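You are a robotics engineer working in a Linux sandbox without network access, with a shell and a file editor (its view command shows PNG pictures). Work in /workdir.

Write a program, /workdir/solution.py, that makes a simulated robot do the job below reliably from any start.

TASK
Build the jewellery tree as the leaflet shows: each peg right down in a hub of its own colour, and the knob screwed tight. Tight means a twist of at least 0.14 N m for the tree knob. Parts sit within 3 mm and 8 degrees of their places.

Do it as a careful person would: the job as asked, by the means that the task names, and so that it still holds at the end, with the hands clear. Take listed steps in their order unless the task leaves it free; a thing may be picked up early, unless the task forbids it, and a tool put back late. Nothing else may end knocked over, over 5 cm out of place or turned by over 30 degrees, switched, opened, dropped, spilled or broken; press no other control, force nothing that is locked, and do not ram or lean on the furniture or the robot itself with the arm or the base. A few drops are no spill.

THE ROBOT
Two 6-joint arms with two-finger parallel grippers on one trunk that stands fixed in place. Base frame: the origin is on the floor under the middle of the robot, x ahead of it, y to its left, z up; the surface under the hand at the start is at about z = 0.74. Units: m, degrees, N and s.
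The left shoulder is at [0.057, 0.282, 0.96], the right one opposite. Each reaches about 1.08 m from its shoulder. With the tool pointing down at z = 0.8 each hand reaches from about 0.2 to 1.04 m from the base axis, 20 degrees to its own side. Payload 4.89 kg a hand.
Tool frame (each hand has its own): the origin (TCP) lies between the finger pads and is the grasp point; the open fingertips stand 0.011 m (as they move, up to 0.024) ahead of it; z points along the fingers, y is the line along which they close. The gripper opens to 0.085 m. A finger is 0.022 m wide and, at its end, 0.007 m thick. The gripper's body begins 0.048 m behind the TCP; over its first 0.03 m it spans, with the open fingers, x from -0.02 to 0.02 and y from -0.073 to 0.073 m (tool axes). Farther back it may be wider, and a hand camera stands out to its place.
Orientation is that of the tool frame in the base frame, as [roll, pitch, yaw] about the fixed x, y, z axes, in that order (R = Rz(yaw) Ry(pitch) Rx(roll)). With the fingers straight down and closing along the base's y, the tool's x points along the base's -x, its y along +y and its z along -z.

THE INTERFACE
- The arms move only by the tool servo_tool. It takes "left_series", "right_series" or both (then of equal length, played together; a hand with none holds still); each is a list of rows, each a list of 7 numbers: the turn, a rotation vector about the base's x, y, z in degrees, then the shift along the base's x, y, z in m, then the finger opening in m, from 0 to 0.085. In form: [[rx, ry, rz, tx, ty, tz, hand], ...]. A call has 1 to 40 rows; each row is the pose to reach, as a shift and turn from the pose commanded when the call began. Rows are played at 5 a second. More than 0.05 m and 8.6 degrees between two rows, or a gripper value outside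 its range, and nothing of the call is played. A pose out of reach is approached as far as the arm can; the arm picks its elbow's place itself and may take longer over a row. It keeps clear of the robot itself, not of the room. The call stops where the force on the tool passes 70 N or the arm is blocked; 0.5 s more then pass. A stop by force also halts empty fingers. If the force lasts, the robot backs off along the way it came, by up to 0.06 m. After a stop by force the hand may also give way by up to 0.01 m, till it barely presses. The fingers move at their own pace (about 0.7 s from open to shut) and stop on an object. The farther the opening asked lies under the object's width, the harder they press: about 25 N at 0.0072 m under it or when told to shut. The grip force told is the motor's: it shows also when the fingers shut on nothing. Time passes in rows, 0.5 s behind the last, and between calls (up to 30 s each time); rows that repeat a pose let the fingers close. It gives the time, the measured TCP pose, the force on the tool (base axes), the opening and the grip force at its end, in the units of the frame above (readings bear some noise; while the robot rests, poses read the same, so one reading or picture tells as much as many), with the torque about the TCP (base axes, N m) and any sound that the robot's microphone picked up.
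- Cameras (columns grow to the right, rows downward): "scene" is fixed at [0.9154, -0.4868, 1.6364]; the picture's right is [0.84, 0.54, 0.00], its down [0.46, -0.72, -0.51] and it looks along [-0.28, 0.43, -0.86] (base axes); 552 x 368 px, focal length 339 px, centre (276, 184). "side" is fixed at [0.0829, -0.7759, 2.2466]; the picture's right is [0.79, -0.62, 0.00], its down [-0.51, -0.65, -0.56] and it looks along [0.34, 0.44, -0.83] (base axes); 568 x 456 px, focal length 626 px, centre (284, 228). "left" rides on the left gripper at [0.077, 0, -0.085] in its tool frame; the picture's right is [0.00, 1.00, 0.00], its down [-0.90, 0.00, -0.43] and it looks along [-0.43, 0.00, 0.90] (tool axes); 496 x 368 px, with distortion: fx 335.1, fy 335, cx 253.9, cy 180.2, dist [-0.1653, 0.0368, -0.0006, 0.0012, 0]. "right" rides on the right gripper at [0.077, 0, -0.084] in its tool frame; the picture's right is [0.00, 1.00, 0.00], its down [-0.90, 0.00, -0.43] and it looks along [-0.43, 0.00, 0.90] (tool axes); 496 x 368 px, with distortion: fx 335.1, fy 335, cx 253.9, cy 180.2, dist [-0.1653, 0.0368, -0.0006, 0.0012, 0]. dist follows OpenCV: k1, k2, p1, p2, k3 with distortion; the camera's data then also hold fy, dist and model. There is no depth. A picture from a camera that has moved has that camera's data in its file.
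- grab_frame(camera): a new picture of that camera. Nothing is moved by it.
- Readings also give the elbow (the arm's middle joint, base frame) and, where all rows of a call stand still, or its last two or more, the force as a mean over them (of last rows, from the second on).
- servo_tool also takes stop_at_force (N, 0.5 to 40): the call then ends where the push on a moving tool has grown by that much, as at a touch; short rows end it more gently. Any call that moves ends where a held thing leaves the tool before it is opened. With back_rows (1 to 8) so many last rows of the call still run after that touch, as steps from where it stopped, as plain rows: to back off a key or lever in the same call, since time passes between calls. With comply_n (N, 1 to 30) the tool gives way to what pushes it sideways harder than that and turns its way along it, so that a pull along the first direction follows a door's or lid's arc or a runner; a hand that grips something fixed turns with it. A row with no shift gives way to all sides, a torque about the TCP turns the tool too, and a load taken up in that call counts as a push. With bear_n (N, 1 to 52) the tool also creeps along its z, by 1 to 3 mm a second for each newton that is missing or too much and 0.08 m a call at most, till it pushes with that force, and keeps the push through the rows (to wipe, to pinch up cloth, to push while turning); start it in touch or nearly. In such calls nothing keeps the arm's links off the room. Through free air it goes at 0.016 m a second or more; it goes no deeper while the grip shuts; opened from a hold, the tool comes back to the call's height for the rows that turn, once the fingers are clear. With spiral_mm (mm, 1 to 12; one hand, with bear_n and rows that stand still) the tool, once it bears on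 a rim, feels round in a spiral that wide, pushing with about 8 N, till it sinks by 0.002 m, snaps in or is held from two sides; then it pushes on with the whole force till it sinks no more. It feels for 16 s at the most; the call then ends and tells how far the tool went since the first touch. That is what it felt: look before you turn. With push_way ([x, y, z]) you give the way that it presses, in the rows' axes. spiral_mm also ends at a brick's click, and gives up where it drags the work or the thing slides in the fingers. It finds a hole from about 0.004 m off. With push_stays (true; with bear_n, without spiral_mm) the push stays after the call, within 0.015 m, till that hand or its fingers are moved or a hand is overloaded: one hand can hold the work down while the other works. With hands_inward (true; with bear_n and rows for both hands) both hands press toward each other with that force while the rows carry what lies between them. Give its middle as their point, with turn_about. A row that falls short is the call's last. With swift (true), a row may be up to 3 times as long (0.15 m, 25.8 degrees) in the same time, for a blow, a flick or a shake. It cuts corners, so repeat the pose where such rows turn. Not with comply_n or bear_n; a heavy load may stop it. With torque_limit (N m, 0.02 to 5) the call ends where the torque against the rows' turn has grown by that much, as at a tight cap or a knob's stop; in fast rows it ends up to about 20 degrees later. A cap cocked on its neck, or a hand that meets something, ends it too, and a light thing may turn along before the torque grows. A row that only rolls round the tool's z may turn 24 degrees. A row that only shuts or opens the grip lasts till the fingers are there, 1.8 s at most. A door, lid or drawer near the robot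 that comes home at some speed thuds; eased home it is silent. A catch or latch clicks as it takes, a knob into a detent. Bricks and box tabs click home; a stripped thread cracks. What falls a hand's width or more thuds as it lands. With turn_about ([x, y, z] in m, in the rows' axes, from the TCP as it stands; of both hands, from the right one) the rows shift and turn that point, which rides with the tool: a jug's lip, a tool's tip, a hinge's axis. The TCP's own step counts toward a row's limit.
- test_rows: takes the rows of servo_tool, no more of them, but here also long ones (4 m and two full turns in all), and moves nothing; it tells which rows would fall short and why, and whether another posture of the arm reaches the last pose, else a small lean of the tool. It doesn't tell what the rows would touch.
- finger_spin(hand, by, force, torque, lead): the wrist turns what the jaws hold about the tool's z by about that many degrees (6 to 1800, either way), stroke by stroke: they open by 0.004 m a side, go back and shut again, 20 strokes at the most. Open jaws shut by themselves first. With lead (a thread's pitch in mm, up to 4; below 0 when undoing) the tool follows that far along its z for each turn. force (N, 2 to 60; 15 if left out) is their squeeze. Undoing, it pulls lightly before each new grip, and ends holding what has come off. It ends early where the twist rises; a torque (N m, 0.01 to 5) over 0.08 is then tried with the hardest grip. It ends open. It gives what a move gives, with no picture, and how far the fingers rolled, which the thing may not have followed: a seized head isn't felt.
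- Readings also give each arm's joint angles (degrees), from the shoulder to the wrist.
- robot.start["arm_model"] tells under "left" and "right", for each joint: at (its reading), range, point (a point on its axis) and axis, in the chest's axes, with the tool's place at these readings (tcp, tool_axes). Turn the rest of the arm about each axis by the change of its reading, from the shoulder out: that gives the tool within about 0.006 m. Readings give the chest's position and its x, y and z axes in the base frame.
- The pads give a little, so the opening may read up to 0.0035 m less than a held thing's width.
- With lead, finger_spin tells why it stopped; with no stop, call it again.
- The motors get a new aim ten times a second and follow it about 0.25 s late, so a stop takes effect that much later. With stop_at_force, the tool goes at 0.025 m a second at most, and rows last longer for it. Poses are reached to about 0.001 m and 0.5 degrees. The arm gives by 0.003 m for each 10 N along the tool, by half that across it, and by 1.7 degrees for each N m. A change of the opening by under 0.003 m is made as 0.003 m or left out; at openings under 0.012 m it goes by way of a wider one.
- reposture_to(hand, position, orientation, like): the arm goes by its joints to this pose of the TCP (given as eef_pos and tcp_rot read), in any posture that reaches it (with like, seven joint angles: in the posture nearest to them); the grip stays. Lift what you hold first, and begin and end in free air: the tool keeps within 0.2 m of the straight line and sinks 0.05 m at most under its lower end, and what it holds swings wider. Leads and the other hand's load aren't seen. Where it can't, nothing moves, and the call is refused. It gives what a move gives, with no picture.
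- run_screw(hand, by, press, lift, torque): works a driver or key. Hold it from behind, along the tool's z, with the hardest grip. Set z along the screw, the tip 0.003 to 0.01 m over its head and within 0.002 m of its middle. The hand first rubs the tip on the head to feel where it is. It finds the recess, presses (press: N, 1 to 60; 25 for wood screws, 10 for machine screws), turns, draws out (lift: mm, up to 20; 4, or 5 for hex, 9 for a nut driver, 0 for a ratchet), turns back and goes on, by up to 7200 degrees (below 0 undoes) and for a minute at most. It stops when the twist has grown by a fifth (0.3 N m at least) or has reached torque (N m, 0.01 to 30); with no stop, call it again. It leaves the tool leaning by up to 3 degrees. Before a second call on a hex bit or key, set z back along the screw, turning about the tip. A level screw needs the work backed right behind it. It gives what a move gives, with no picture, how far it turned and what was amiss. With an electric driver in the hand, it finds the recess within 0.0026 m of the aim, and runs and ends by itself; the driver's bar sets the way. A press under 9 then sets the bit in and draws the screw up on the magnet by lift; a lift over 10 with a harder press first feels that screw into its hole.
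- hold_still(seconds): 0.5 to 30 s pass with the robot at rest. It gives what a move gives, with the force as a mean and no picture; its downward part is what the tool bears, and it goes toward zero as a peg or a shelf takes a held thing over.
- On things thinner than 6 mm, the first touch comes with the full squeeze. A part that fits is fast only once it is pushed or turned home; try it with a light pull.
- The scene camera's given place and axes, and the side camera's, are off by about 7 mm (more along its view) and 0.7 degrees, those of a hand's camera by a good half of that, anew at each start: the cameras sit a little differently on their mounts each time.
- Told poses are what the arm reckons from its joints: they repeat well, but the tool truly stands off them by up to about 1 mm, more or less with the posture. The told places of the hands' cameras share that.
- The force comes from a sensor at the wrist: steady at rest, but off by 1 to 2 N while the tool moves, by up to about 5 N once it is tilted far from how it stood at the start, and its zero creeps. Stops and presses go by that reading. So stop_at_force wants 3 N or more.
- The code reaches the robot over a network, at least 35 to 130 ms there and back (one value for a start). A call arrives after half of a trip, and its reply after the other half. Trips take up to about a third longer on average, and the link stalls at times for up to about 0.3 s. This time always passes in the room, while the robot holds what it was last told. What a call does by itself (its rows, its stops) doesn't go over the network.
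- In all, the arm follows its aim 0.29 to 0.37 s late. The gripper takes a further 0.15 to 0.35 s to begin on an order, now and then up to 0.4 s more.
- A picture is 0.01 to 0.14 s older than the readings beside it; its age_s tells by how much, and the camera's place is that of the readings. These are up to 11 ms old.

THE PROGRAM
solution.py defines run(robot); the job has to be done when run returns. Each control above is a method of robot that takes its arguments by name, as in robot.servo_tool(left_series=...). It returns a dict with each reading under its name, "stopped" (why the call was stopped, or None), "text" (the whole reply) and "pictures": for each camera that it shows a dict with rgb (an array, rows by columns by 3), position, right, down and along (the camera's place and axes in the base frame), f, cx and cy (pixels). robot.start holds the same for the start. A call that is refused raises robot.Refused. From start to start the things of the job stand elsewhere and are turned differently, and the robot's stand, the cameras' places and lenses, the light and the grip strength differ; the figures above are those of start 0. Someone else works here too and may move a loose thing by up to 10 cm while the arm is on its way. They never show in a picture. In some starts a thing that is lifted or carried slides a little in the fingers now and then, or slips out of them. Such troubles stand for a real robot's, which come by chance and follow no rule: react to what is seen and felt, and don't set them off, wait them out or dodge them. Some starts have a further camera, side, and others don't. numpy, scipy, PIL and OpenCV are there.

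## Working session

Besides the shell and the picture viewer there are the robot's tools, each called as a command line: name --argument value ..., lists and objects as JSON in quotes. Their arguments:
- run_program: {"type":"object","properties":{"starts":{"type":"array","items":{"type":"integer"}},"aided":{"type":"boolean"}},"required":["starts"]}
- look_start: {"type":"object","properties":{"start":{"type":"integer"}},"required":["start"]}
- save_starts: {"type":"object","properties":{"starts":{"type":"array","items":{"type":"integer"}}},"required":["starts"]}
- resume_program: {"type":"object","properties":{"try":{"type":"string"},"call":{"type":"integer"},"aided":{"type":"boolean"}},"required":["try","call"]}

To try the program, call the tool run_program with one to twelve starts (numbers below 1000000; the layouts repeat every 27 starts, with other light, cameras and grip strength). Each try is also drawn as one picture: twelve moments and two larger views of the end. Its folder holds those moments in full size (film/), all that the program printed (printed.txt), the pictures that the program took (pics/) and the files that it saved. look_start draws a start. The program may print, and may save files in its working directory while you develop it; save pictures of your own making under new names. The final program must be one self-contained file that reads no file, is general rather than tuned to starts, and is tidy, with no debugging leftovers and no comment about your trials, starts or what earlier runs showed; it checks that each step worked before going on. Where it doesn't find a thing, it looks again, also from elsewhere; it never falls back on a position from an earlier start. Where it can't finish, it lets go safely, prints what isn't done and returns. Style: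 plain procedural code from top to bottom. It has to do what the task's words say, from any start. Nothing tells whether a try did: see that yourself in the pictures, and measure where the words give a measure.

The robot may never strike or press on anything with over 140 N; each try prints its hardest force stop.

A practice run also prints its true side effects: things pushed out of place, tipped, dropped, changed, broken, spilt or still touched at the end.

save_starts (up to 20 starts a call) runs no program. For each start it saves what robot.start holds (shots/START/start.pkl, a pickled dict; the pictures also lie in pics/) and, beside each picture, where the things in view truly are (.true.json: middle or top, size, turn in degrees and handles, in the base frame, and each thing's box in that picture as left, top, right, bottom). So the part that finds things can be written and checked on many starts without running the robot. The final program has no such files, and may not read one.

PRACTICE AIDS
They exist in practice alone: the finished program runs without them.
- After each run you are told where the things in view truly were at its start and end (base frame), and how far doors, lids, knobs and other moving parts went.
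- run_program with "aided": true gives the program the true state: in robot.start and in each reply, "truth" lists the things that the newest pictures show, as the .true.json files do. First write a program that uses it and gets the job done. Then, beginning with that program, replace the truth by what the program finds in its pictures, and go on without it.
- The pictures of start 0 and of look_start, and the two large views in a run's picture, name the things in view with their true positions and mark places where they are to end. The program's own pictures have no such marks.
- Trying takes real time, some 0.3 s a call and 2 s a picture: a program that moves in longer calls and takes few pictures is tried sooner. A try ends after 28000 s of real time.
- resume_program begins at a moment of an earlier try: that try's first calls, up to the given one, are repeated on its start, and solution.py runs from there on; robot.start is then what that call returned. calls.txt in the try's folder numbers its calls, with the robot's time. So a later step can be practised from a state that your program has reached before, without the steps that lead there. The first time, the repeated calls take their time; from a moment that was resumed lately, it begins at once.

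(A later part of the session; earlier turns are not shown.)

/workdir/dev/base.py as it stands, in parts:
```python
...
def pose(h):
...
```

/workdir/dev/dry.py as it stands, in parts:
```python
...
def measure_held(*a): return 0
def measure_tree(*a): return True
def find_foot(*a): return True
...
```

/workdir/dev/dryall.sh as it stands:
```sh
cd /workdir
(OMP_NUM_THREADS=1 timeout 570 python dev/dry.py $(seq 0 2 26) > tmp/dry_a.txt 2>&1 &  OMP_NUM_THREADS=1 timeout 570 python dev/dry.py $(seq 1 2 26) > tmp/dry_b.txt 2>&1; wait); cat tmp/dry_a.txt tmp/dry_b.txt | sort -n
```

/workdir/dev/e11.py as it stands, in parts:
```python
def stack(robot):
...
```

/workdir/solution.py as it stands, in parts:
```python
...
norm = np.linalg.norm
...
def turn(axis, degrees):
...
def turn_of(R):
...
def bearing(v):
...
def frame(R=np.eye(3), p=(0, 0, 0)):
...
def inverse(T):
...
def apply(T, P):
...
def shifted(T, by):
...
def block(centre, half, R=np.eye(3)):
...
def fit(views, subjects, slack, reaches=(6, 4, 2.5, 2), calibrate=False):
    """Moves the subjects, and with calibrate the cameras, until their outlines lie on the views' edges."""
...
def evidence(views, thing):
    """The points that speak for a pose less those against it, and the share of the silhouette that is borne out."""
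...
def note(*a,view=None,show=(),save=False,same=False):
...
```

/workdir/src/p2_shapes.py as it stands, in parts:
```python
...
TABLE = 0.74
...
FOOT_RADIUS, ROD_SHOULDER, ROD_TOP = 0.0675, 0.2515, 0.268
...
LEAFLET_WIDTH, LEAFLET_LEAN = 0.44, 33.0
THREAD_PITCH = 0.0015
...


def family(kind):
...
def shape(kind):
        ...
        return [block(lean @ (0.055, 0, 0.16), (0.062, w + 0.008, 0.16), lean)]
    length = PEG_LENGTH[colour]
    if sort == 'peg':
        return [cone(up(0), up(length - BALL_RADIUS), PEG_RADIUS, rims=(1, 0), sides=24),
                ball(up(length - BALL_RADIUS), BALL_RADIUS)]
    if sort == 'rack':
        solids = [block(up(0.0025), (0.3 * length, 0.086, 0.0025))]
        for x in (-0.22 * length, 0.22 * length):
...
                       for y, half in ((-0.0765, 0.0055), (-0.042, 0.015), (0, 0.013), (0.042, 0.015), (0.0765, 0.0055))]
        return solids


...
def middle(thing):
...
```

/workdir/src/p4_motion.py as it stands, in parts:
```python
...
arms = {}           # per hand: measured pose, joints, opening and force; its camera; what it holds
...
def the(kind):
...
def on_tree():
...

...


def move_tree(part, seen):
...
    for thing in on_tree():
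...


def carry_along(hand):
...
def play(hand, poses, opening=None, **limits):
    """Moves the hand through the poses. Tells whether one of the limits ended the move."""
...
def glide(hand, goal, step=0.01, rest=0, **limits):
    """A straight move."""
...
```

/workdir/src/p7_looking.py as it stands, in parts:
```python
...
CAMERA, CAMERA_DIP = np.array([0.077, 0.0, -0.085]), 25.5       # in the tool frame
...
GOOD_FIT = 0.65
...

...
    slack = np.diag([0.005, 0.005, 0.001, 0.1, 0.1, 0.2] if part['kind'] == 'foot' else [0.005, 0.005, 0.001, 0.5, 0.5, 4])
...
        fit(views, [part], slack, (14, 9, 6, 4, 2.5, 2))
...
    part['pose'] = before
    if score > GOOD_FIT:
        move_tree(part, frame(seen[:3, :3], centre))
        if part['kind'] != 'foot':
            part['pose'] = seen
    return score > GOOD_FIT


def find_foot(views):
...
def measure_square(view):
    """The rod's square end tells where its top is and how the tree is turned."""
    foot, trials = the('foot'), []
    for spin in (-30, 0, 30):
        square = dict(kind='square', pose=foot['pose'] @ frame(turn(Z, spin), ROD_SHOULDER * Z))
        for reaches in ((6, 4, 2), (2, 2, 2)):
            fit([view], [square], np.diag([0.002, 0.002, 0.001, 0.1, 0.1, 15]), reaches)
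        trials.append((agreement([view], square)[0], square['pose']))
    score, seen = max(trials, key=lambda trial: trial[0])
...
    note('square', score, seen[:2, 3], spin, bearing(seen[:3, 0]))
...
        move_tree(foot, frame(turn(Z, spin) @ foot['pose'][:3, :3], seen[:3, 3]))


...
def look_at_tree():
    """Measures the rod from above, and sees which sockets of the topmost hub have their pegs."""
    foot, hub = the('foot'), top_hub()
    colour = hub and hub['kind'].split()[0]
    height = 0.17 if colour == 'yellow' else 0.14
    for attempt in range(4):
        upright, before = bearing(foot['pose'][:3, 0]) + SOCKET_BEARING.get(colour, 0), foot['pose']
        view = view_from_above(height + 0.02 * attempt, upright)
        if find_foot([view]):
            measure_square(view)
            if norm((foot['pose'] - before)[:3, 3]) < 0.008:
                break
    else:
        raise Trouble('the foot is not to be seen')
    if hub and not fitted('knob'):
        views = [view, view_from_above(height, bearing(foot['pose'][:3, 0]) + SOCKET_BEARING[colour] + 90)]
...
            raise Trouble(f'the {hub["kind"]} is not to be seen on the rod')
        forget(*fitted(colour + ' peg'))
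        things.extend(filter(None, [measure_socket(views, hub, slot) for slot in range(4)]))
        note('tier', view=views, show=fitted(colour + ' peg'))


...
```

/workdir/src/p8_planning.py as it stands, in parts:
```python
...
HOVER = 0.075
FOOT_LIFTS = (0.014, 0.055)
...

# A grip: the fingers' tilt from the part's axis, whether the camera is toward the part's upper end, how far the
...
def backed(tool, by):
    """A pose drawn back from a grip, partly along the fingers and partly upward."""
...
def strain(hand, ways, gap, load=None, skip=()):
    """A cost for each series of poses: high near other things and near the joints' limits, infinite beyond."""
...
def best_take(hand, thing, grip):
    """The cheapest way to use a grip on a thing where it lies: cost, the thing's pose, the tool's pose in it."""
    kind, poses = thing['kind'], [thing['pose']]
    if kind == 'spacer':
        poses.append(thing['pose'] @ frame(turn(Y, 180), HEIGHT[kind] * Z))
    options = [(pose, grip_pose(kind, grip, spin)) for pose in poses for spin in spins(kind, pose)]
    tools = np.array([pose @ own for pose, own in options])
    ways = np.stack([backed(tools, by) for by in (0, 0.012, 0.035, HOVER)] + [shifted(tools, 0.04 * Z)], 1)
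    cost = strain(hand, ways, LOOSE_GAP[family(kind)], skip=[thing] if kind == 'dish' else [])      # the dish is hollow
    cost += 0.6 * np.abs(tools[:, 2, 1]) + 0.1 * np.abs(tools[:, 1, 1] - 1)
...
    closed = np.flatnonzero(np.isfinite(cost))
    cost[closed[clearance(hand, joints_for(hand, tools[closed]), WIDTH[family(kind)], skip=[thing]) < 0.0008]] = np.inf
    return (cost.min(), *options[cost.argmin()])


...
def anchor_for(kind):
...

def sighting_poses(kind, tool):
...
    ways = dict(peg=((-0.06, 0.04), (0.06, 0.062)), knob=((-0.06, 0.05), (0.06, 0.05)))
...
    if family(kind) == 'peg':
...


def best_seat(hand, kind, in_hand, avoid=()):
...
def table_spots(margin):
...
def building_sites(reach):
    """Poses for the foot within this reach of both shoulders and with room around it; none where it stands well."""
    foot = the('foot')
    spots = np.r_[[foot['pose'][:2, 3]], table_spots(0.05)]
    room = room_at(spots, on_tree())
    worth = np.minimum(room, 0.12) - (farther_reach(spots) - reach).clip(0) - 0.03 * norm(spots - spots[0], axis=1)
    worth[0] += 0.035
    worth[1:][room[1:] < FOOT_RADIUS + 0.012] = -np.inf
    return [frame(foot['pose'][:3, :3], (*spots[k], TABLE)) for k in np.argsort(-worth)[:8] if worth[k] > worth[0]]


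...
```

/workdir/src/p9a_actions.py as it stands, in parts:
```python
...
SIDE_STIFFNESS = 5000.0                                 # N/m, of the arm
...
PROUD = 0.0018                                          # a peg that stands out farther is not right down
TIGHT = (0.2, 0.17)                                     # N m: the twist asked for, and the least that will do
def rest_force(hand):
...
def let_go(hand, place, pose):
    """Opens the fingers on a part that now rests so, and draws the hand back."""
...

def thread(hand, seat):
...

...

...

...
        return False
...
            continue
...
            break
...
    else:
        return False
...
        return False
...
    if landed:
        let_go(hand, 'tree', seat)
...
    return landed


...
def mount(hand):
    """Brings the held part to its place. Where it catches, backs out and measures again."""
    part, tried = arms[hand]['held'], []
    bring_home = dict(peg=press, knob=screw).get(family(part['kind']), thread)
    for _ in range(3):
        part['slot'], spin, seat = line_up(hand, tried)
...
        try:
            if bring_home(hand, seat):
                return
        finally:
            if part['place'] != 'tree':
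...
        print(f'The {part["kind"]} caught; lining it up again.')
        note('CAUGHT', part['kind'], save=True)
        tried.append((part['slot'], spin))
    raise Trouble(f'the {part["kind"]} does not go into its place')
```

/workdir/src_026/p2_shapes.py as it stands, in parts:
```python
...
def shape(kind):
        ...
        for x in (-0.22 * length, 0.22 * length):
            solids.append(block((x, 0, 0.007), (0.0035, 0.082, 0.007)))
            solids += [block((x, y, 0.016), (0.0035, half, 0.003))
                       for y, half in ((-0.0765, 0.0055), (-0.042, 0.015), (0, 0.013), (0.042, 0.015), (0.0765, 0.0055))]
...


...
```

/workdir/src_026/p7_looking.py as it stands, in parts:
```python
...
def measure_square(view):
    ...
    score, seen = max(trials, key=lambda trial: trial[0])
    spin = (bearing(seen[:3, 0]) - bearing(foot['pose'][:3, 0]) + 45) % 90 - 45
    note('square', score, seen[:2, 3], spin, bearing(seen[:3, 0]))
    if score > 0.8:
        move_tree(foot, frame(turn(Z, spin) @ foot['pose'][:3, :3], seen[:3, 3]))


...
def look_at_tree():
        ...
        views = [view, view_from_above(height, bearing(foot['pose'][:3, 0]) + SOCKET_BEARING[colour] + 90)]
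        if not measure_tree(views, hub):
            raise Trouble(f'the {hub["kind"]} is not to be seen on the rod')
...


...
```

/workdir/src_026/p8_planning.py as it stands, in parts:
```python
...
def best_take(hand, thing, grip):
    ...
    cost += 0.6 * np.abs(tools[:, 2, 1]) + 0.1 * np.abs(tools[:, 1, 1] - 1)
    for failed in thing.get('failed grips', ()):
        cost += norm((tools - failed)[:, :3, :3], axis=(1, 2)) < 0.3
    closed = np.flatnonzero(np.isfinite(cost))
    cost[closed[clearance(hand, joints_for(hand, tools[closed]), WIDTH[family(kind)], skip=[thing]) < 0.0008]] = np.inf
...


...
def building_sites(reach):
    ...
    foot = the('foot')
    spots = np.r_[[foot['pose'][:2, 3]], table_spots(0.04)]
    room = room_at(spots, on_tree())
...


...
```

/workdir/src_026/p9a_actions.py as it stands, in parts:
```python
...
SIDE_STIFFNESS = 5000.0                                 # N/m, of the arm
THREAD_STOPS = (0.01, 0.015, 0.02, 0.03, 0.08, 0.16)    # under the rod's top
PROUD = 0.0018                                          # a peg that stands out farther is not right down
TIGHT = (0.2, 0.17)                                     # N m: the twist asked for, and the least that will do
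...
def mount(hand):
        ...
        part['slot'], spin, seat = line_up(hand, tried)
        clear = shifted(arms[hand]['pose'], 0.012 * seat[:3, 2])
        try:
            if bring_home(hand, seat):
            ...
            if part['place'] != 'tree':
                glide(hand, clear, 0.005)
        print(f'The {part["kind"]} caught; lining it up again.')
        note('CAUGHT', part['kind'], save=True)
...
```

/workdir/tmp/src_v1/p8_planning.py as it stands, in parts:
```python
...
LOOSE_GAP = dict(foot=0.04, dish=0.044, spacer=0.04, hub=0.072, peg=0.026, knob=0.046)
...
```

```bash
cd /workdir && cp -r src src_026 && python - <<'EOF'
import re
def sub(f,a,b):
    s=open('src/'+f).read(); assert s.count(a)==1,(f,a[:40],s.count(a)); open('src/'+f,'w').write(s.replace(a,b))
def func(f,name,new):
    s=open('src/'+f).read(); m=re.search(r'^def '+name+r'\(.*?(?=\n\n\n|\Z)',s,re.S|re.M); assert m,name
    open('src/'+f,'w').write(s[:m.start()]+new.strip('\n')+s[m.end():])

sub('p2_shapes.py',"THREAD_PITCH = 0.0015\n","THREAD_PITCH = 0.0015\nHUB_PLAY = 4.0                                          # either way, about the square rod\n")
sub('p2_shapes.py',"""            solids.append(block((x, 0, 0.007), (0.0035, 0.082, 0.007)))
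            solids += [block((x, y, 0.016), (0.0035, half, 0.003))""","""            solids.append(block((x, 0, 0.007), (0.0047, 0.082, 0.007)))
            solids += [block((x, y, 0.016), (0.0047, half, 0.003))""")
func('p4_motion.py','move_tree','''
def twist(seen, pose, period=360):
    """By how much a thing as seen is turned about the vertical from this pose."""
    return (bearing(seen[:3, 0]) - bearing(pose[:3, 0]) + period / 2) % period - period / 2


def move_tree(part, seen):
    """Moves the whole tree so that this part of it stands as seen. Within its play, a hub turns with its pegs alone."""
    foot, centre, spin = the('foot'), part['pose'][:3, 3] * (1, 1, 0), twist(seen, part['pose'])
    for thing in on_tree():
        rides = part is foot or abs(spin) > 2 * HUB_PLAY or thing['kind'].split()[0] == part['kind'].split()[0]
        thing['pose'] = frame(turn(Z, spin * rides), (*seen[:2, 3], 0)) @ shifted(thing['pose'], -centre)
    lag = twist(seen, foot['pose'], 90)
    foot['pose'] = foot['pose'] @ frame(turn(Z, lag - np.clip(lag, -HUB_PLAY, HUB_PLAY)))
''')
func('p7_looking.py','measure_tree','''
def measure_tree(views, part, spins=(0,)):
    """Measures the foot or a hub from close by, beginning at each of these turns. Tells whether it shows near where it was."""
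    before, trials = part['pose'], []
    slack = np.diag([0.005, 0.005, 0.001, 0.1, 0.1, 0.2] if part['kind'] == 'foot' else [0.005, 0.005, 0.001, 0.5, 0.5, 4])
    for spin in spins:
        part['pose'] = before @ frame(turn(Z, spin))
        fit(views, [part], slack, (14, 9, 6, 4, 2.5, 2))
        trials.append((*evidence(views, part), part['pose'], middle(part)))
    _, score, seen, centre = max(trials, key=lambda trial: trial[0])
    part['pose'] = seen; note('tree', part['kind'], (seen - before)[:3, 3] * 1000, turn_of(seen[:3, :3] @ before[:3, :3].T), score, view=views, show=[part])
    part['pose'] = before
    if score > GOOD_FIT:
        move_tree(part, frame(seen[:3, :3], centre))
        if part['kind'] != 'foot':
            part['pose'] = seen
    return score > GOOD_FIT
'''.replace("    part['pose'] = seen; note('tree', part['kind'], (seen - before)[:3, 3] * 1000, turn_of(seen[:3, :3] @ before[:3, :3].T), score, view=views, show=[part])","    note(part.update(pose=seen) or 'tree', part['kind'], (seen - before)[:3, 3] * 1000, turn_of(seen[:3, :3] @ before[:3, :3].T), score, view=views, show=[part])"))
sub('p7_looking.py',"""    spin = (bearing(seen[:3, 0]) - bearing(foot['pose'][:3, 0]) + 45) % 90 - 45
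""","""    spin = twist(seen, foot['pose'], 90)
""")
sub('p7_looking.py',"    if score > 0.8:\n        move_tree(foot","    if score > 0.96:\n        move_tree(foot")
sub('p7_looking.py',"if not measure_tree(views, hub):","if not measure_tree(views, hub, spins=(0, -15, 15, -30, 30, 45)):")
func('p8_planning.py','sighting_poses','''
def sighting_poses(kind, tool):
    """Poses beside the entrance from which the camera sees past the fingers; for a peg, far enough back to see its hub."""
    ways = dict(peg=((-0.06, 0.04), (0.06, 0.062)), knob=((-0.06, 0.05), (0.06, 0.05)))
    poses = [shifted(tool, up * Z + aside * tool[:3, 1]) for aside, up in ways.get(family(kind), ((-0.03, 0.025), (0.03, 0.025)))]
    if family(kind) == 'peg':
        beyond = [(CAMERA - apply(inverse(T), middle(anchor_for(kind)))) @ turn(Y, -LOWEST_SIGHT) @ X for T in poses]
        poses = [T @ frame(p=max(over, 0) * np.array([-0.45, 0, -1])) for T, over in zip(poses, beyond)]
    return poses
''')
sub('p8_planning.py',"FOOT_LIFTS = (0.014, 0.055)\n","FOOT_LIFTS = (0.014, 0.055)\nLOWEST_SIGHT = 40.0         # from the tool's z, of what the camera sees well past the hand\n")
sub('p8_planning.py',"""    for failed in thing.get('failed grips', ()):
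        cost += norm((tools - failed)[:, :3, :3], axis=(1, 2)) < 0.3
""","""    failures = sum(norm((tools - failed) * (1, 1, 1, 15), axis=(1, 2)) < 0.35 for failed in thing.get('failed grips', ()))
    cost += np.where(failures < 2, failures, np.inf)
""")
sub('p8_planning.py',"table_spots(0.04)]","table_spots(0.05)]")
sub('p9a_actions.py',"THREAD_STOPS = (0.01, 0.015, 0.02, 0.03, 0.08, 0.16)    # under the rod's top\n",
"""ON_STUD, ON_SQUARE = 0.01, 0.021                        # under the rod's top
ROD_STOPS = (0.03, 0.08, 0.16)
HUB_SPINS = [0, 0] + [way * spin for spin in range(5, 50, 5) for way in (1, -1)]
""")
func('p9a_actions.py','thread','''
def thread(hand, seat):
    """Lowers the held part down the rod, turning a hub until it takes the square. Tells whether it came to rest on the stack."""
    arm, part, sort = arms[hand], arms[hand]['held'], family(arms[hand]['held']['kind'])
    zero, drop, aside, spin = rest_force(hand), TABLE + ROD_TOP - seat[2, 3], np.zeros(3), 0

    def tool_at(depth, spin):
        return shifted(seat @ frame(turn(Z, spin)) @ inverse(part['in hand']), aside + (drop - depth) * Z)

    def lower(depth, step, most):
        """Goes down to this depth and learns from the push there where the rod is. Tells whether the way was free."""
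        stuck = glide(hand, tool_at(depth, spin), step, rest=2, stop_at_force=most)
        push = arm['force'] - zero
        note('thread', depth, spin, stuck, (arm['pose'] - tool_at(depth, spin))[:3, 3] * 1000, push, aside * 1000)
        aside[:2] += (arm['pose'] - tool_at(depth, spin))[:2, 3] + push[:2] / SIDE_STIFFNESS
        return not stuck and push[2] < 0.7 * most

    if not lower(ON_STUD, 0.002, 6):
        return False
    for trial in HUB_SPINS if sort == 'hub' else (0, 0, 0):
        way = [tool_at(depth, trial) for depth in (0, drop / 2, drop)] + [backed(tool_at(drop, trial), HOVER)]
        if trial and strain(hand, np.array([way]), LOOSE_GAP[sort])[0] == np.inf:
            continue
        if trial != spin:
            play(hand, [tool_at(ON_STUD, s) for s in np.linspace(spin, trial, 2 + abs(trial - spin) // 3)])
        spin = trial
        if lower(ON_SQUARE, 0.001, 5):
            break
        glide(hand, tool_at(ON_STUD, spin), 0.004, rest=1)
    else:
        return False
    if not all(lower(depth, 0.005, 10) for depth in [d for d in ROD_STOPS if d < drop - 0.009] + [drop - 0.006]):
        return False
    landed = glide(hand, tool_at(drop + 0.007, spin), 0.001, stop_at_force=5)
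    note('landed', landed, (arm['pose'] - tool_at(drop, spin))[:3, 3] * 1000, arm['force'] - zero)
    if landed:
        let_go(hand, 'tree', seat)
    if landed and spin:
        move_tree(part, seat @ frame(turn(Z, spin)))
    return landed
''')
sub('p9a_actions.py',"""        clear = shifted(arms[hand]['pose'], 0.012 * seat[:3, 2])
""","""        entry, outward = arms[hand]['pose'], seat[:3, 2]
""")
sub('p9a_actions.py',"""                glide(hand, clear, 0.005)
""","""                glide(hand, shifted(arms[hand]['pose'], (0.012 + (entry - arms[hand]['pose'])[:3, 3] @ outward) * outward), 0.005)
""")
EOF
./build.sh && python -c "
from solution import *
print(turn(Y,-40)@X)" && bash dev/dryall.sh
```

```text
[0.77 0.   0.64]
                                 ~~~~^^^^
                                 ~~~~^^^^
           ~~~~~~~~~~~~^^^^^^^^^^^^^^^^^^^^^^^^^^^^^^^^^^^^^^^^^^^^^
           ~~~~~~~~~~~~^^^^^^^^^^^^^^^^^^^^^^^^^^^^^^^^^^^^^^^^^^^^^
         ~~~~~^^
         ~~~~~^^
    def persist(step,*a): return step(*a)
    def persist(step,*a): return step(*a)
    if not measure_tree(views, hub, spins=(0, -15, 15, -30, 30, 45)):
    if not measure_tree(views, hub, spins=(0, -15, 15, -30, 30, 45)):
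    look_at_tree()
    look_at_tree()
    persist(check_tier, colour)
    persist(site_foot, EASY_REACH)
    try: build(); park(link['busy'])
    try: build(); park(link['busy'])
    ~~~~~~~^^^^^^^^^^^^^^^^^^^^
    ~~~~~~~^^^^^^^^^^^^^^^^^^^^^^^
    ~~~~~~~~~~~~^^
    ~~~~~~~~~~~~^^
  File "/workdir/dev/dry.py", line 24, in persist
  File "/workdir/dev/dry.py", line 24, in persist
  File "/workdir/dev/dry.py", line 46, in <module>
  File "/workdir/dev/dry.py", line 46, in <module>
  File "/workdir/src/p7_looking.py", line 176, in look_at_tree
  File "/workdir/src/p7_looking.py", line 176, in look_at_tree
  File "/workdir/src/p9b_main.py", line 15, in site_foot
  File "/workdir/src/p9b_main.py", line 39, in check_tier
  File "/workdir/src/p9b_main.py", line 95, in build
  File "/workdir/src/p9b_main.py", line 99, in build
Traceback (most recent call last):
Traceback (most recent call last):
TypeError: measure_tree() got an unexpected keyword argument 'spins'
TypeError: measure_tree() got an unexpected keyword argument 'spins'
```

```bash
cd /workdir && sed -i 's/def measure_tree(\*a): return True/def measure_tree(*a,**k): return True/' dev/dry.py && bash dev/dryall.sh
```

```text
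0 [0.711 0.017] [0.711 0.017] 34s 2588 diL spL huR Sk t48L t48L t48L t57L spR huR p66L p66L p66L p66L spR huR y48R y48R y48R Sp y66R knL
1 [0.781 0.088] [0.66 0.06] 26s 2365 diR spR huR F14 t48L t48L t48L t48L spL huR p66L p66L p76L0.7 p76L0.7 spR huR y48R y48R y48R y57R0.6 knL
2 [ 0.597 -0.074] [ 0.597 -0.074] 29s 2065 diR spR huR t48L t48L t48L t48L spR huR p57L p66L p66L p66L spL huR y48R y48R y48R y48R knL
3 [0.796 0.08 ] [0.7  0.02] 41s 2868 diL spL huR F14 t48L t48L t48L t57L spL huR p76L0.6 p76L0.6 Sp p48L Sp p48L spR huR y48R y48R y48R Sp y66R Sk knR
4 [ 0.751 -0.139] [ 0.66 -0.02] 40s 2753 diL spL huR F14 Sk t48L t48L t48L t48L spL huR p66L p66L p66L Sp p48L spR huR y48R y48R Sp y48R Sp y48R knR
5 [0.844 0.055] [0.7  0.02] 35s 2531 diL spL huL F14 t57L t57L t48L t48L spR huR p76L0.6 p76L0.6 p76L0.8 Sp p48L spR huR y48R y48R y48R y48R0.8 knL
6 [ 0.719 -0.024] [ 0.719 -0.024] 30s 2259 diL spL huL t48L t48L t48L t57L1.0 spR huR p66L p57L p66L p57L spL huR y48R y48R y48R Sp y66R knL
7 [0.787 0.166] [ 0.68 -0.08] 45s 2836 diR spL huL F55 t48L t57L t48L t57L0.6 spL huR p90L0.9 p90L1.2 Sp p57L Sp p66L spL huR y48R y48R y48R y48R Sk knL
8 [0.834 0.052] [0.66 0.06] 33s 2540 diL spL huR F14 t48L t48L t48L t48L spR huR p90L0.9 p76L0.6 p76L0.7 p76L1.3 spR huR y48R y48R y48R y66R knL
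9 [0.79  0.097] [0.64 0.1 ] 37s 2344 diL spL huR F14 t48L t48L t48L t48L spR huR p66L p57L p57L p57L spR huR y48R y48R y48R y66R knL
10 [ 0.611 -0.034] [ 0.611 -0.034] 40s 2254 diR spR huR t48L t48L t48L t48L spR huR p66L p66L p66L p66L spR huR y48R y48R y48R y48R knL
11 [0.745 0.083] [0.64 0.08] 35s 2447 diR spL huR F14 t48L t48L t48L t48L spL huR p66L p66L p66L p66L spR huR y48R y48R y48R y57R knL
12 [0.85  0.067] [0.7  0.02] 23s 2327 diL spL huL F14 t48L t48L t48L t57L spL huR p66L p66L p66L p66L spR huR y48R y48R y48R Sp y66R knL
13 [ 0.854 -0.093] [ 0.7  -0.02] 25s 2440 diR spR huR F14 Sk t48L t48L t48L t48L0.9 spR huR p66L p76L0.6 p76L0.6 p76L0.7 spR huR y48R y48R y48R y57R knR
14 [ 0.835 -0.042] [0.62 0.06] 37s 2775 diR spL huR F55 Sk t48L t48L t48L Sp t48L spR huR p76L0.6 p76L0.7 p76L0.7 Sp p48L spR huR y48R y48R y48R Sp y57R knR
15 [0.542 0.052] [0.542 0.052] 25s 2171 diR spR huR t48L t48L t48L t48L spL huR p57L p57L p57L p57L spL huR y48L y48R y48R y48R knL
16 [ 0.637 -0.04 ] [ 0.637 -0.04 ] 37s 2406 diL spR huR t48R t48L t48L t48L spR huR p90L0.9 p90L1.0 p76L0.7 p76L1.4 spL huR y48R y48R y48R y48R Sk knL
17 [0.685 0.049] [0.685 0.049] 28s 2561 diR spL huR t48L t48L t41L t41L spL huR p76L0.6 p76L0.6 p76L0.6 p76L0.7 spL huR y57R y48R y57R y57R0.6 Sk knL
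18 [ 0.706 -0.03 ] [ 0.706 -0.03 ] 24s 2398 diR spL huL t48L t48L t48L t57L spR huR p48L p57L p66L p66L spR huR y48R y48R y48R Sp y48R knL
19 [ 0.58  -0.154] [ 0.58  -0.154] 23s 2312 diR spR huL t48L t48L t48L t48L spL huR p66L p76L0.6 p76L0.6 p76L1.3 spR huR y48R y48R y48R y57R knL
20 [ 0.759 -0.129] [ 0.68 -0.04] 21s 2483 diL spL huR F14 t48L t48L t48L t48L0.9 spL huR p66L p57L p66L p66L spR huR y48R y48R y48R y57R knL
21 [0.689 0.03 ] [0.689 0.03 ] 24s 2457 diR spR huL Sk t48L t48L t48L t48L spR huR p57L p57L p57L p57L spR huR y48R y48R y48R Sp y57R knL
22 [ 0.694 -0.014] [ 0.694 -0.014] 27s 2374 diL spR huR t48L t48L t48L t48L1.0 spR huL p48L p57L p57L p48L spL huR y48R y48R y48R y48R1.3 knL
23 [ 0.711 -0.09 ] [ 0.68 -0.04] 22s 2400 diL spL huR F14 Sk t48L t48L t48L t57L spL huR p66L p66L p66L p66L spR huR y48R y48R y48R y48R knR
24 [ 0.95  -0.032] [ 0.7  -0.02] 32s 2734 diR spL huL F14 t48L t48L t48L t48L1.1 spR huR p66L p66L p66L p66L spR huR y48R y57R Sp y48R Sp y48R1.5 knL
25 [0.677 0.047] [0.677 0.047] 25s 2212 diR spR huR t48L t48L t48L t48L spL huR p57L p57L p66L p57L spL huR y48R y48R y48R y66R knL
26 [ 0.811 -0.043] [ 0.7  -0.02] 33s 2737 diL spR huR F14 t48L t48L t48L t57L0.7 spL huR p57L p57L p66L p66L spR huR y48R Sp y48R Sp y48R Sp y48R1.5 Sk knR
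```

run_program --starts '[30,31,61,78,53]'

```text
start 30: the program ran to its end; ended at 1596 s after 729 calls; force stops 0; side effects: none; picture: runs/027_start30/film.png
truly, at the start (base frame, m): marble tree foot middle [0.795, 0.08, 0.874], turned -88.0 degrees; ring dish middle [0.624, -0.041, 0.752], turned 34.0 degrees; brass spacer middle [0.63, -0.263, 0.758], turned -86.0 degrees; teal tree peg middle [0.67, 0.291, 0.759], turned -105.0 degrees; teal tree peg middle [0.659, 0.248, 0.759], turned -105.0 degrees; teal tree peg middle [0.648, 0.21, 0.759], turned -105.0 degrees; teal tree peg middle [0.637, 0.167, 0.759], turned -105.0 degrees; teal tree hub middle [0.885, -0.181, 0.757], turned -152.0 degrees; brass spacer middle [0.818, -0.066, 0.758], turned -24.0 degrees; pink tree peg middle [0.884, 0.374, 0.759], turned -86.0 degrees; pink tree peg middle [0.887, 0.332, 0.759], turned -86.0 degrees; pink tree peg middle [0.89, 0.288, 0.759], turned -86.0 degrees; pink tree peg middle [0.893, 0.246, 0.759], turned -86.0 degrees; pink tree hub middle [0.748, -0.149, 0.757], turned -70.0 degrees; brass spacer middle [0.629, -0.14, 0.758], turned -6.0 degrees; yellow tree peg middle [0.711, -0.27, 0.759], turned -84.0 degrees
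truly, at the end (base frame, m): marble tree foot middle [0.7, 0.019, 0.874], turned -88.0 degrees; ring dish middle [0.699, 0.019, 0.774], turned 37.0 degrees; brass spacer middle [0.699, 0.019, 0.944], turned -84.0 degrees; teal tree peg middle [0.738, 0.061, 0.867], turned -60.0 degrees; teal tree peg middle [0.658, 0.058, 0.867], turned 81.0 degrees; teal tree peg middle [0.66, -0.023, 0.867], turned 157.0 degrees; teal tree peg middle [0.741, -0.02, 0.867], turned -129.0 degrees; teal tree hub middle [0.699, 0.019, 0.839], turned -178.0 degrees; brass spacer middle [0.699, 0.019, 0.804], turned -23.0 degrees; pink tree peg middle [0.698, 0.069, 0.931], turned -41.0 degrees; pink tree peg middle [0.701, -0.03, 0.931], turned -138.0 degrees; pink tree peg middle [0.749, 0.021, 0.931], turned -103.0 degrees; pink tree peg middle [0.65, 0.018, 0.931], turned 109.0 degrees; pink tree hub middle [0.699, 0.019, 0.909], turned -88.0 degrees; brass spacer middle [0.7, 0.019, 0.874], turned -1.0 degrees; yellow tree peg middle [0.727, 0.05, 0.994], turned -24.0 degrees
The teal peg caught; lining it up again.
The tree is built.

start 31: the program ran to its end; ended at 1422 s after 676 calls; force stops 0; side effects: none; picture: runs/027_start31/film.png
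truly, at the start (base frame, m): marble tree foot middle [0.75, -0.139, 0.874], turned -83.0 degrees; ring dish middle [0.605, -0.211, 0.752], turned 1.0 degrees; brass spacer middle [0.582, -0.105, 0.758], turned -164.0 degrees; teal tree peg middle [0.589, 0.226, 0.759], turned -64.0 degrees; teal tree peg middle [0.608, 0.186, 0.759], turned -64.0 degrees; teal tree peg middle [0.626, 0.15, 0.759], turned -64.0 degrees; teal tree peg middle [0.645, 0.11, 0.759], turned -64.0 degrees; teal tree hub middle [0.846, -0.275, 0.757], turned -95.0 degrees; brass spacer middle [0.678, -0.034, 0.758], turned 51.0 degrees; pink tree peg middle [0.836, 0.271, 0.759], turned -121.0 degrees; pink tree peg middle [0.815, 0.235, 0.759], turned -121.0 degrees; pink tree peg middle [0.792, 0.197, 0.759], turned -121.0 degrees; pink tree peg middle [0.771, 0.161, 0.759], turned -121.0 degrees; pink tree hub middle [0.763, -0.346, 0.757], turned -93.0 degrees; brass spacer middle [0.863, -0.083, 0.758], turned -166.0 degrees; yellow tree peg middle [0.631, -0.336, 0.759], turned -96.0 degrees
truly, at the end (base frame, m): marble tree foot middle [0.666, -0.023, 0.874], turned -83.0 degrees; ring dish middle [0.666, -0.023, 0.774], turned -82.0 degrees; brass spacer middle [0.666, -0.023, 0.874], turned 115.0 degrees; teal tree peg middle [0.711, -0.059, 0.867], turned -156.0 degrees; teal tree peg middle [0.631, -0.068, 0.867], turned 167.0 degrees; teal tree peg middle [0.621, 0.012, 0.867], turned 25.0 degrees; teal tree peg middle [0.701, 0.022, 0.867], turned -46.0 degrees; teal tree hub middle [0.666, -0.023, 0.839], turned 7.0 degrees; brass spacer middle [0.666, -0.023, 0.804], turned -37.0 degrees; pink tree peg middle [0.715, -0.018, 0.931], turned -90.0 degrees; pink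 tree peg middle [0.617, -0.03, 0.931], turned 88.0 degrees; pink tree peg middle [0.672, -0.073, 0.931], turned -164.0 degrees; pink tree peg middle [0.66, 0.025, 0.931], turned 16.0 degrees; pink tree hub middle [0.666, -0.024, 0.909], turned 7.0 degrees; brass spacer middle [0.666, -0.023, 0.944], turned -124.0 degrees; yellow tree peg middle [0.633, 0.002, 0.994], turned 59.0 degrees
The tree is built.

start 61: the program ran to its end; ended at 1477 s after 792 calls; force stops 0; side effects: none; picture: runs/027_start61/film.png
truly, at the start (base frame, m): marble tree foot middle [0.787, 0.165, 0.874], turned 0.0 degrees; ring dish middle [0.952, -0.033, 0.752], turned 60.0 degrees; brass spacer middle [0.811, -0.016, 0.758], turned 163.0 degrees; teal tree peg middle [0.699, 0.43, 0.759], turned -71.0 degrees; teal tree peg middle [0.714, 0.388, 0.759], turned -71.0 degrees; teal tree peg middle [0.727, 0.351, 0.759], turned -71.0 degrees; teal tree peg middle [0.742, 0.309, 0.759], turned -71.0 degrees; teal tree hub middle [0.727, -0.044, 0.757], turned 156.0 degrees; brass spacer middle [0.663, -0.161, 0.758], turned 159.0 degrees; pink tree peg middle [0.897, 0.452, 0.759], turned -76.0 degrees; pink tree peg middle [0.907, 0.411, 0.759], turned -76.0 degrees; pink tree peg middle [0.918, 0.369, 0.759], turned -76.0 degrees; pink tree peg middle [0.928, 0.328, 0.759], turned -76.0 degrees; pink tree hub middle [0.892, -0.175, 0.757], turned 90.0 degrees; brass spacer middle [0.697, 0.021, 0.758], turned 110.0 degrees; yellow tree peg middle [0.64, -0.226, 0.759], turned -74.0 degrees
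truly, at the end (base frame, m): marble tree foot middle [0.666, 0.153, 0.874], turned 2.0 degrees; ring dish middle [0.665, 0.153, 0.774], turned 114.0 degrees; brass spacer middle [0.666, 0.153, 0.804], turned 170.0 degrees; teal tree peg middle [0.707, 0.114, 0.867], turned -154.0 degrees; teal tree peg middle [0.624, 0.193, 0.867], turned 34.0 degrees; teal tree peg middle [0.705, 0.195, 0.867], turned -77.0 degrees; teal tree peg middle [0.626, 0.112, 0.867], turned 123.0 degrees; teal tree hub middle [0.666, 0.153, 0.839], turned -179.0 degrees; brass spacer middle [0.665, 0.153, 0.874], turned 160.0 degrees; pink tree peg middle [0.616, 0.152, 0.931], turned 74.0 degrees; pink tree peg middle [0.715, 0.155, 0.931], turned -71.0 degrees; pink tree peg middle [0.667, 0.104, 0.931], turned -132.0 degrees; pink tree peg middle [0.664, 0.203, 0.931], turned -28.0 degrees; pink tree hub middle [0.665, 0.153, 0.909], turned 91.0 degrees; brass spacer middle [0.665, 0.153, 0.944], turned 71.0 degrees; yellow tree peg middle [0.639, -0.224, 0.759], turned -74.0 degrees
The dish caught; lining it up again.
No good grip on the yellow hub; looking again.
The yellow hub is not where it was; looking for it.
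The yellow peg caught; lining it up again.
Mishap: the tree is not where it was.
Mishap: the yellow hub is not to be seen on the rod.
Mishap: the yellow hub is not to be seen on the rod.
Mishap: the yellow hub is not to be seen on the rod.
Mishap: the yellow hub is not to be seen on the rod.
Stopped: too many mishaps in one step. Not done: yellow peg, yellow peg, knob.

start 78: the program ran to its end; ended at 1564 s after 704 calls; force stops 0; side effects: none; picture: runs/027_start78/film.png
truly, at the start (base frame, m): marble tree foot middle [0.95, -0.032, 0.874], turned -104.0 degrees; ring dish middle [0.772, 0.134, 0.752], turned 150.0 degrees; brass spacer middle [0.66, 0.185, 0.758], turned 180.0 degrees; teal tree peg middle [0.66, 0.424, 0.759], turned -119.0 degrees; teal tree peg middle [0.638, 0.385, 0.759], turned -119.0 degrees; teal tree peg middle [0.618, 0.351, 0.759], turned -119.0 degrees; teal tree peg middle [0.597, 0.312, 0.759], turned -119.0 degrees; teal tree hub middle [0.651, -0.041, 0.757], turned -63.0 degrees; brass spacer middle [0.653, 0.101, 0.758], turned -35.0 degrees; pink tree peg middle [0.811, 0.465, 0.759], turned -93.0 degrees; pink tree peg middle [0.809, 0.423, 0.759], turned -93.0 degrees; pink tree peg middle [0.807, 0.379, 0.759], turned -93.0 degrees; pink tree peg middle [0.804, 0.337, 0.759], turned -93.0 degrees; pink tree hub middle [0.89, -0.182, 0.757], turned 178.0 degrees; brass spacer middle [0.75, -0.146, 0.758], turned 8.0 degrees; yellow tree peg middle [0.623, -0.162, 0.759], turned -89.0 degrees
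truly, at the end (base frame, m): marble tree foot middle [0.702, -0.019, 0.874], turned -97.0 degrees; ring dish middle [0.702, -0.019, 0.774], turned 115.0 degrees; teal tree peg middle [0.668, 0.027, 0.867], turned 10.0 degrees; teal tree peg middle [0.656, -0.053, 0.867], turned 153.0 degrees; teal tree peg middle [0.748, 0.016, 0.867], turned -77.0 degrees; teal tree peg middle [0.736, -0.065, 0.867], turned -76.0 degrees; teal tree hub middle [0.702, -0.019, 0.839], turned -98.0 degrees; brass spacer middle [0.702, -0.019, 0.874], turned -44.0 degrees; pink tree peg middle [0.696, -0.068, 0.931], turned 167.0 degrees; pink tree peg middle [0.653, -0.012, 0.931], turned 89.0 degrees; pink tree peg middle [0.708, 0.031, 0.931], turned -4.0 degrees; pink tree peg middle [0.751, -0.024, 0.931], turned -113.0 degrees; pink tree hub middle [0.702, -0.018, 0.909], turned 173.0 degrees; brass spacer middle [0.702, -0.018, 0.944], turned -61.0 degrees; yellow tree peg middle [0.727, -0.052, 0.994], turned -134.0 degrees; yellow tree peg middle [0.669, -0.044, 0.994], turned 140.0 degrees
The tree is built.

start 53: the program ran to its end; ended at 1441 s after 675 calls; force stops 0; side effects: none; picture: runs/027_start53/film.png
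truly, at the start (base frame, m): marble tree foot middle [0.811, -0.044, 0.874], turned -93.0 degrees; ring dish middle [0.654, 0.02, 0.752], turned 31.0 degrees; brass spacer middle [0.935, -0.054, 0.758], turned 122.0 degrees; teal tree peg middle [0.643, 0.302, 0.759], turned -94.0 degrees; teal tree peg middle [0.64, 0.258, 0.759], turned -94.0 degrees; teal tree peg middle [0.638, 0.219, 0.759], turned -94.0 degrees; teal tree peg middle [0.635, 0.174, 0.759], turned -94.0 degrees; teal tree hub middle [0.901, -0.191, 0.757], turned -125.0 degrees; brass spacer middle [0.976, -0.181, 0.758], turned -110.0 degrees; pink tree peg middle [0.785, 0.309, 0.759], turned -53.0 degrees; pink tree peg middle [0.81, 0.276, 0.759], turned -53.0 degrees; pink tree peg middle [0.837, 0.24, 0.759], turned -53.0 degrees; pink tree peg middle [0.862, 0.207, 0.759], turned -53.0 degrees; pink tree hub middle [0.925, -0.306, 0.757], turned 132.0 degrees; brass spacer middle [0.888, 0.092, 0.758], turned 152.0 degrees; yellow tree peg middle [0.65, -0.303, 0.759], turned -103.0 degrees
truly, at the end (base frame, m): marble tree foot middle [0.702, -0.019, 0.874], turned -93.0 degrees; ring dish middle [0.702, -0.019, 0.774], turned 28.0 degrees; brass spacer middle [0.703, -0.019, 0.944], turned 70.0 degrees; teal tree peg middle [0.745, 0.018, 0.867], turned -62.0 degrees; teal tree peg middle [0.739, -0.062, 0.867], turned -58.0 degrees; teal tree peg middle [0.659, -0.056, 0.867], turned 127.0 degrees; teal tree peg middle [0.665, 0.025, 0.867], turned 19.0 degrees; teal tree hub middle [0.702, -0.019, 0.839], turned 176.0 degrees; brass spacer middle [0.702, -0.019, 0.804], turned -113.0 degrees; pink tree peg middle [0.653, -0.016, 0.931], turned 77.0 degrees; pink tree peg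 middle [0.706, 0.03, 0.931], turned -10.0 degrees; pink tree peg middle [0.699, -0.069, 0.931], turned -173.0 degrees; pink tree peg middle [0.752, -0.022, 0.931], turned -70.0 degrees; pink tree hub middle [0.702, -0.019, 0.909], turned 86.0 degrees; brass spacer middle [0.702, -0.02, 0.874], turned -168.0 degrees; yellow tree peg middle [0.671, -0.047, 0.994], turned 141.0 degrees
The tree is built.
```

```bash
cd /workdir && n=$(grep -n "step yellow hub" runs/027_start61/log.txt | head -1 | cut -d: -f1); tail -n +$n runs/027_start61/log.txt | cut -c1-220 | head -90
```

```text
step yellow hub 935.4 #091
look yellow hub [0.5481 0.5565 0.3759] [-0.0216 0.009 -0.0735] 0.8524 #092
grip yellow hub right False 0 [0.54 -0.22 -1.26] 20.6 [-0 -7.31 37.31] [0 0.7071 -0.7071] #093
look yellow hub [23.43 9.81 1.95] [0.04 0.62 3.88] 0.08785 #094
tree foot [-0.42 0.17 1.51] [-0.0869 -0.1217 0.006] 0.87 #095
tree foot [-0.0698 -0.1149 0.0717] [0.0834 -0.1288 0.0028] 0.9604 #096
square 0.9948 [0.6784 0.1439] 0.9486 0.5224 
tree pink hub [0.2256 -0.2507 -0.3805] [-0.028 -0.0683 -1.166] 0.8861 #097
socket pink 0 -0.006569 (0.9291 0 106) (45.49 0.9119) [-0.0819 -0.0048 -0] 
socket pink 1 0.000486 (0.9536 0 106) (48.08 0.936) [-0.0282 -0.0321 0] 
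socket pink 2 -0.1058 (0.9554 0 106) (48.27 0.9377) [-0.1339 0.0314 -0] 
socket pink 3 -0.2511 (0.9316 0 106) (47.13 0.9272) [0.0054 -0.04 -0] 
tier #098
on rod yellow hub (0 0.2314 146) (-61.54 0.2081) 
survey ((yellow hub 0.8775 [0.9553 -0.2292 0.7572] 1 False)) () #099
look yellow hub [0.2833 0.057 0.438] [0.0037 -0.0249 -0.0313] 0.8278 #100
grip yellow hub right False 0.038 [0.75 -0.41 -0.95] 25.6 [-0 -7.31 37.31] [0 0.7071 -0.7071] #101
held yellow hub [-0.1449 1.196 0.0951] [-0.1751 -0.1623 -0.1923] 0.884 #102
tree foot [0.0471 0.0286 1.228] [-0.0006 -0.0033 -0.0079] 0.886 #103
entry yellow hub right 0 270 0.1031 1.436 
thread 0.01 0 False [-0.5007 0.8844 -0.3292] [-0.56 -0.05 0.42] [0 0 0] 
thread 0.021 0 False [0.412 -0.89 -0.0292] [-0.23 -1.31 0.93] [-0.6127 0.8744 0] 
thread 0.03 0 False [-0.054 0.162 -0.1292] [0.19 0.14 0.68] [-0.2467 -0.2776 0] 
thread 0.04036 0 False [-0.138 -0.228 0.5305] [0.02 -0.05 0.51] [-0.2627 -0.0876 0] 
landed True [0.196 0.21 1.131] [-0.43 0.49 1.44] 
step yellow peg 1054 #104
look yellow peg [-0.3479 -0.0592 -0.0551] [0.0189 -0.0657 -0.201] 0.8817 #105
grip yellow peg right False 0.0096 [1.48 0.97 -0.35] 25.6 [-17.15 0 43.98] [0.7431 -0 -0.6691] #106
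held yellow peg [0.01 0.7 -1.85] [0.1183 0.4477 0.1049] 0.9636 #107
tree yellow hub [0.1141 -0.1619 1.278] [0.1746 -0.2981 0.197] 0.8924 #108
entry yellow peg right 3 6.186e-06 0.1985 2.645 
0.6:1.4/1 1.4:3.3/1 2.9:4.9/0 3.5:5.8/1 4.4:7.6/0 7.7:10.6/2 11.5:10.9/2 13.7:10.4/2 15.2:10.5/2 17.4:10.4/2 19.1:12.7/3 19.9:14.9/4 20.8:18.2/6 pressed True 10.42 20.79 18.23 
step yellow peg 1108 #109
look yellow peg [-0.2005 -0.1162 -0.0629] [0.0136 -0.048 -0.2469] 0.8802 #110
grip yellow peg right False 0.0096 [0.89 0.68 -0.87] 25.8 [-17.08 -1.49 43.98] [0.7403 0.0648 -0.6691] #111
held yellow peg [0.05 -0.62 -1.83] [-0.0128 0.306 -0.0125] 0.95 #112
tree yellow hub [0.6799 0.2775 0.2932] [0.1645 0.0991 -0.6821] 0.8974 #113
entry yellow peg right 0 20 0.4226 2.364 
1.2:1.2/0 1.8:2.7/1 3.2:3.7/0 4.8:4.9/1 7.5:7.6/1 11.3:7.9/1 13.9:7.7/1 15.9:8.1/1 17.8:8.2/0 18.4:10.1/1 19.4:12.2/2 20.1:14.2/3 pressed True 7.75 20.12 14.18 
step yellow peg 1167 #114
look yellow peg [-0.46 2.23 -0.13] [0.0188 -0.0665 -0.2809] 0.8665 #115
grip yellow peg right False 0.0099 [1.22 0.82 -0.51] 25.9 [-17.08 -1.49 43.98] [0.7403 0.0648 -0.6691] #116
held yellow peg [0.0822 0.5076 0.3775] [0.1083 0.3396 0.0975] 0.8915 #117
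tree yellow hub [-0.4925 0.4113 -0.0143] [-0.0061 0.0248 0.4185] 0.8361 #118
entry yellow peg right 2 -30 0.4372 1.153 
0.9:-0.4/0 2.6:-0.4/1 3.9:0.2/0 4.2:2.7/1 5.0:4.0/1 7.6:6.5/1 9.4:9.2/1 13.2:11.1/2 14.7:12.1/3 15.5:12.7/3 17.8:12.5/3 20.9:11.2/2 22.2:12.6/3 24.2:13.4/4 19.6:-0.6/0 CAUGHT yellow peg #119
held yellow peg [1.72 -0.09 -0.64] [0.17 4.07 -0.03] 0.7059 #120
tree yellow hub [-1.47 -2.75 -0.02] [0.05 -0.01 -2.4] 0.1186 #121
tree foot [12.37 -1.29 0.06] [-0.0112 0.0205 0.0001] 0.3424 #122
tree foot [1.54 -1.72 0.84] [0.0676 0.0712 -0.0007] 0.6613 #123
TROUBLE the tree is not where it was 1230 #124
put yellow peg [0.2 0.15 6] [1 0.6 -0.4] 
tree foot [-0.0723 0.0502 0.5257] [-0.0109 -0.0044 0.0001] 0.8647 #125
tree foot [-0.614 -0.107 -0.1684] [0.0924 -0.0269 -0.0005] 0.9414 #126
square 0 [0.666 0.1546] -30 -29.49 
tree yellow hub [-0.3833 -0.4409 0.2634] [0.01 -0.1 -20.42] 0.3355 #127
TROUBLE the yellow hub is not to be seen on the rod 1300 #128
tree foot [0.4121 -0.0376 0.4664] [-0.0101 -0.0082 0.0001] 0.8782 #129
tree foot [-0.8334 -0.2177 -0.0752] [0.108 -0.0113 -0.0007] 0.9213 #130
square 0 [0.666 0.1545] -30 -29.49 
tree yellow hub [-0.0399 0.2104 0.9066] [-0.06 -0.19 22.25] 0.3653 #131
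TROUBLE the yellow hub is not to be seen on the rod 1356 #132
tree foot [0.3729 -0.0447 0.5555] [-0.0132 -0.0041 0.0001] 0.8636 #133
tree foot [-0.7366 -0.243 -0.1376] [0.0996 -0.0236 -0.0006] 0.9412 #134
square 0 [0.666 0.1544] -30 -29.49 
tree yellow hub [-0.1228 -0.1569 1.23] [-0.25 -0.22 22.48] 0.3937 #135
TROUBLE the yellow hub is not to be seen on the rod 1414 #136
tree foot [0.3316 0.1745 0.6172] [-0.0066 -0.0044 0.0001] 0.8575 #137
tree foot [-0.6134 -0.3922 -0.2787] [0.0983 -0.0129 -0.0006] 0.9372 #138
square 0 [0.6661 0.1544] -30 -29.49 
tree yellow hub [-0.3127 -0.3736 0.6111] [-0.15 -0.26 21.68] 0.3606 #139
TROUBLE the yellow hub is not to be seen on the rod 1471 #140
TROUBLE too many mishaps in one step 1471 #141
end 1477 653 #142
```

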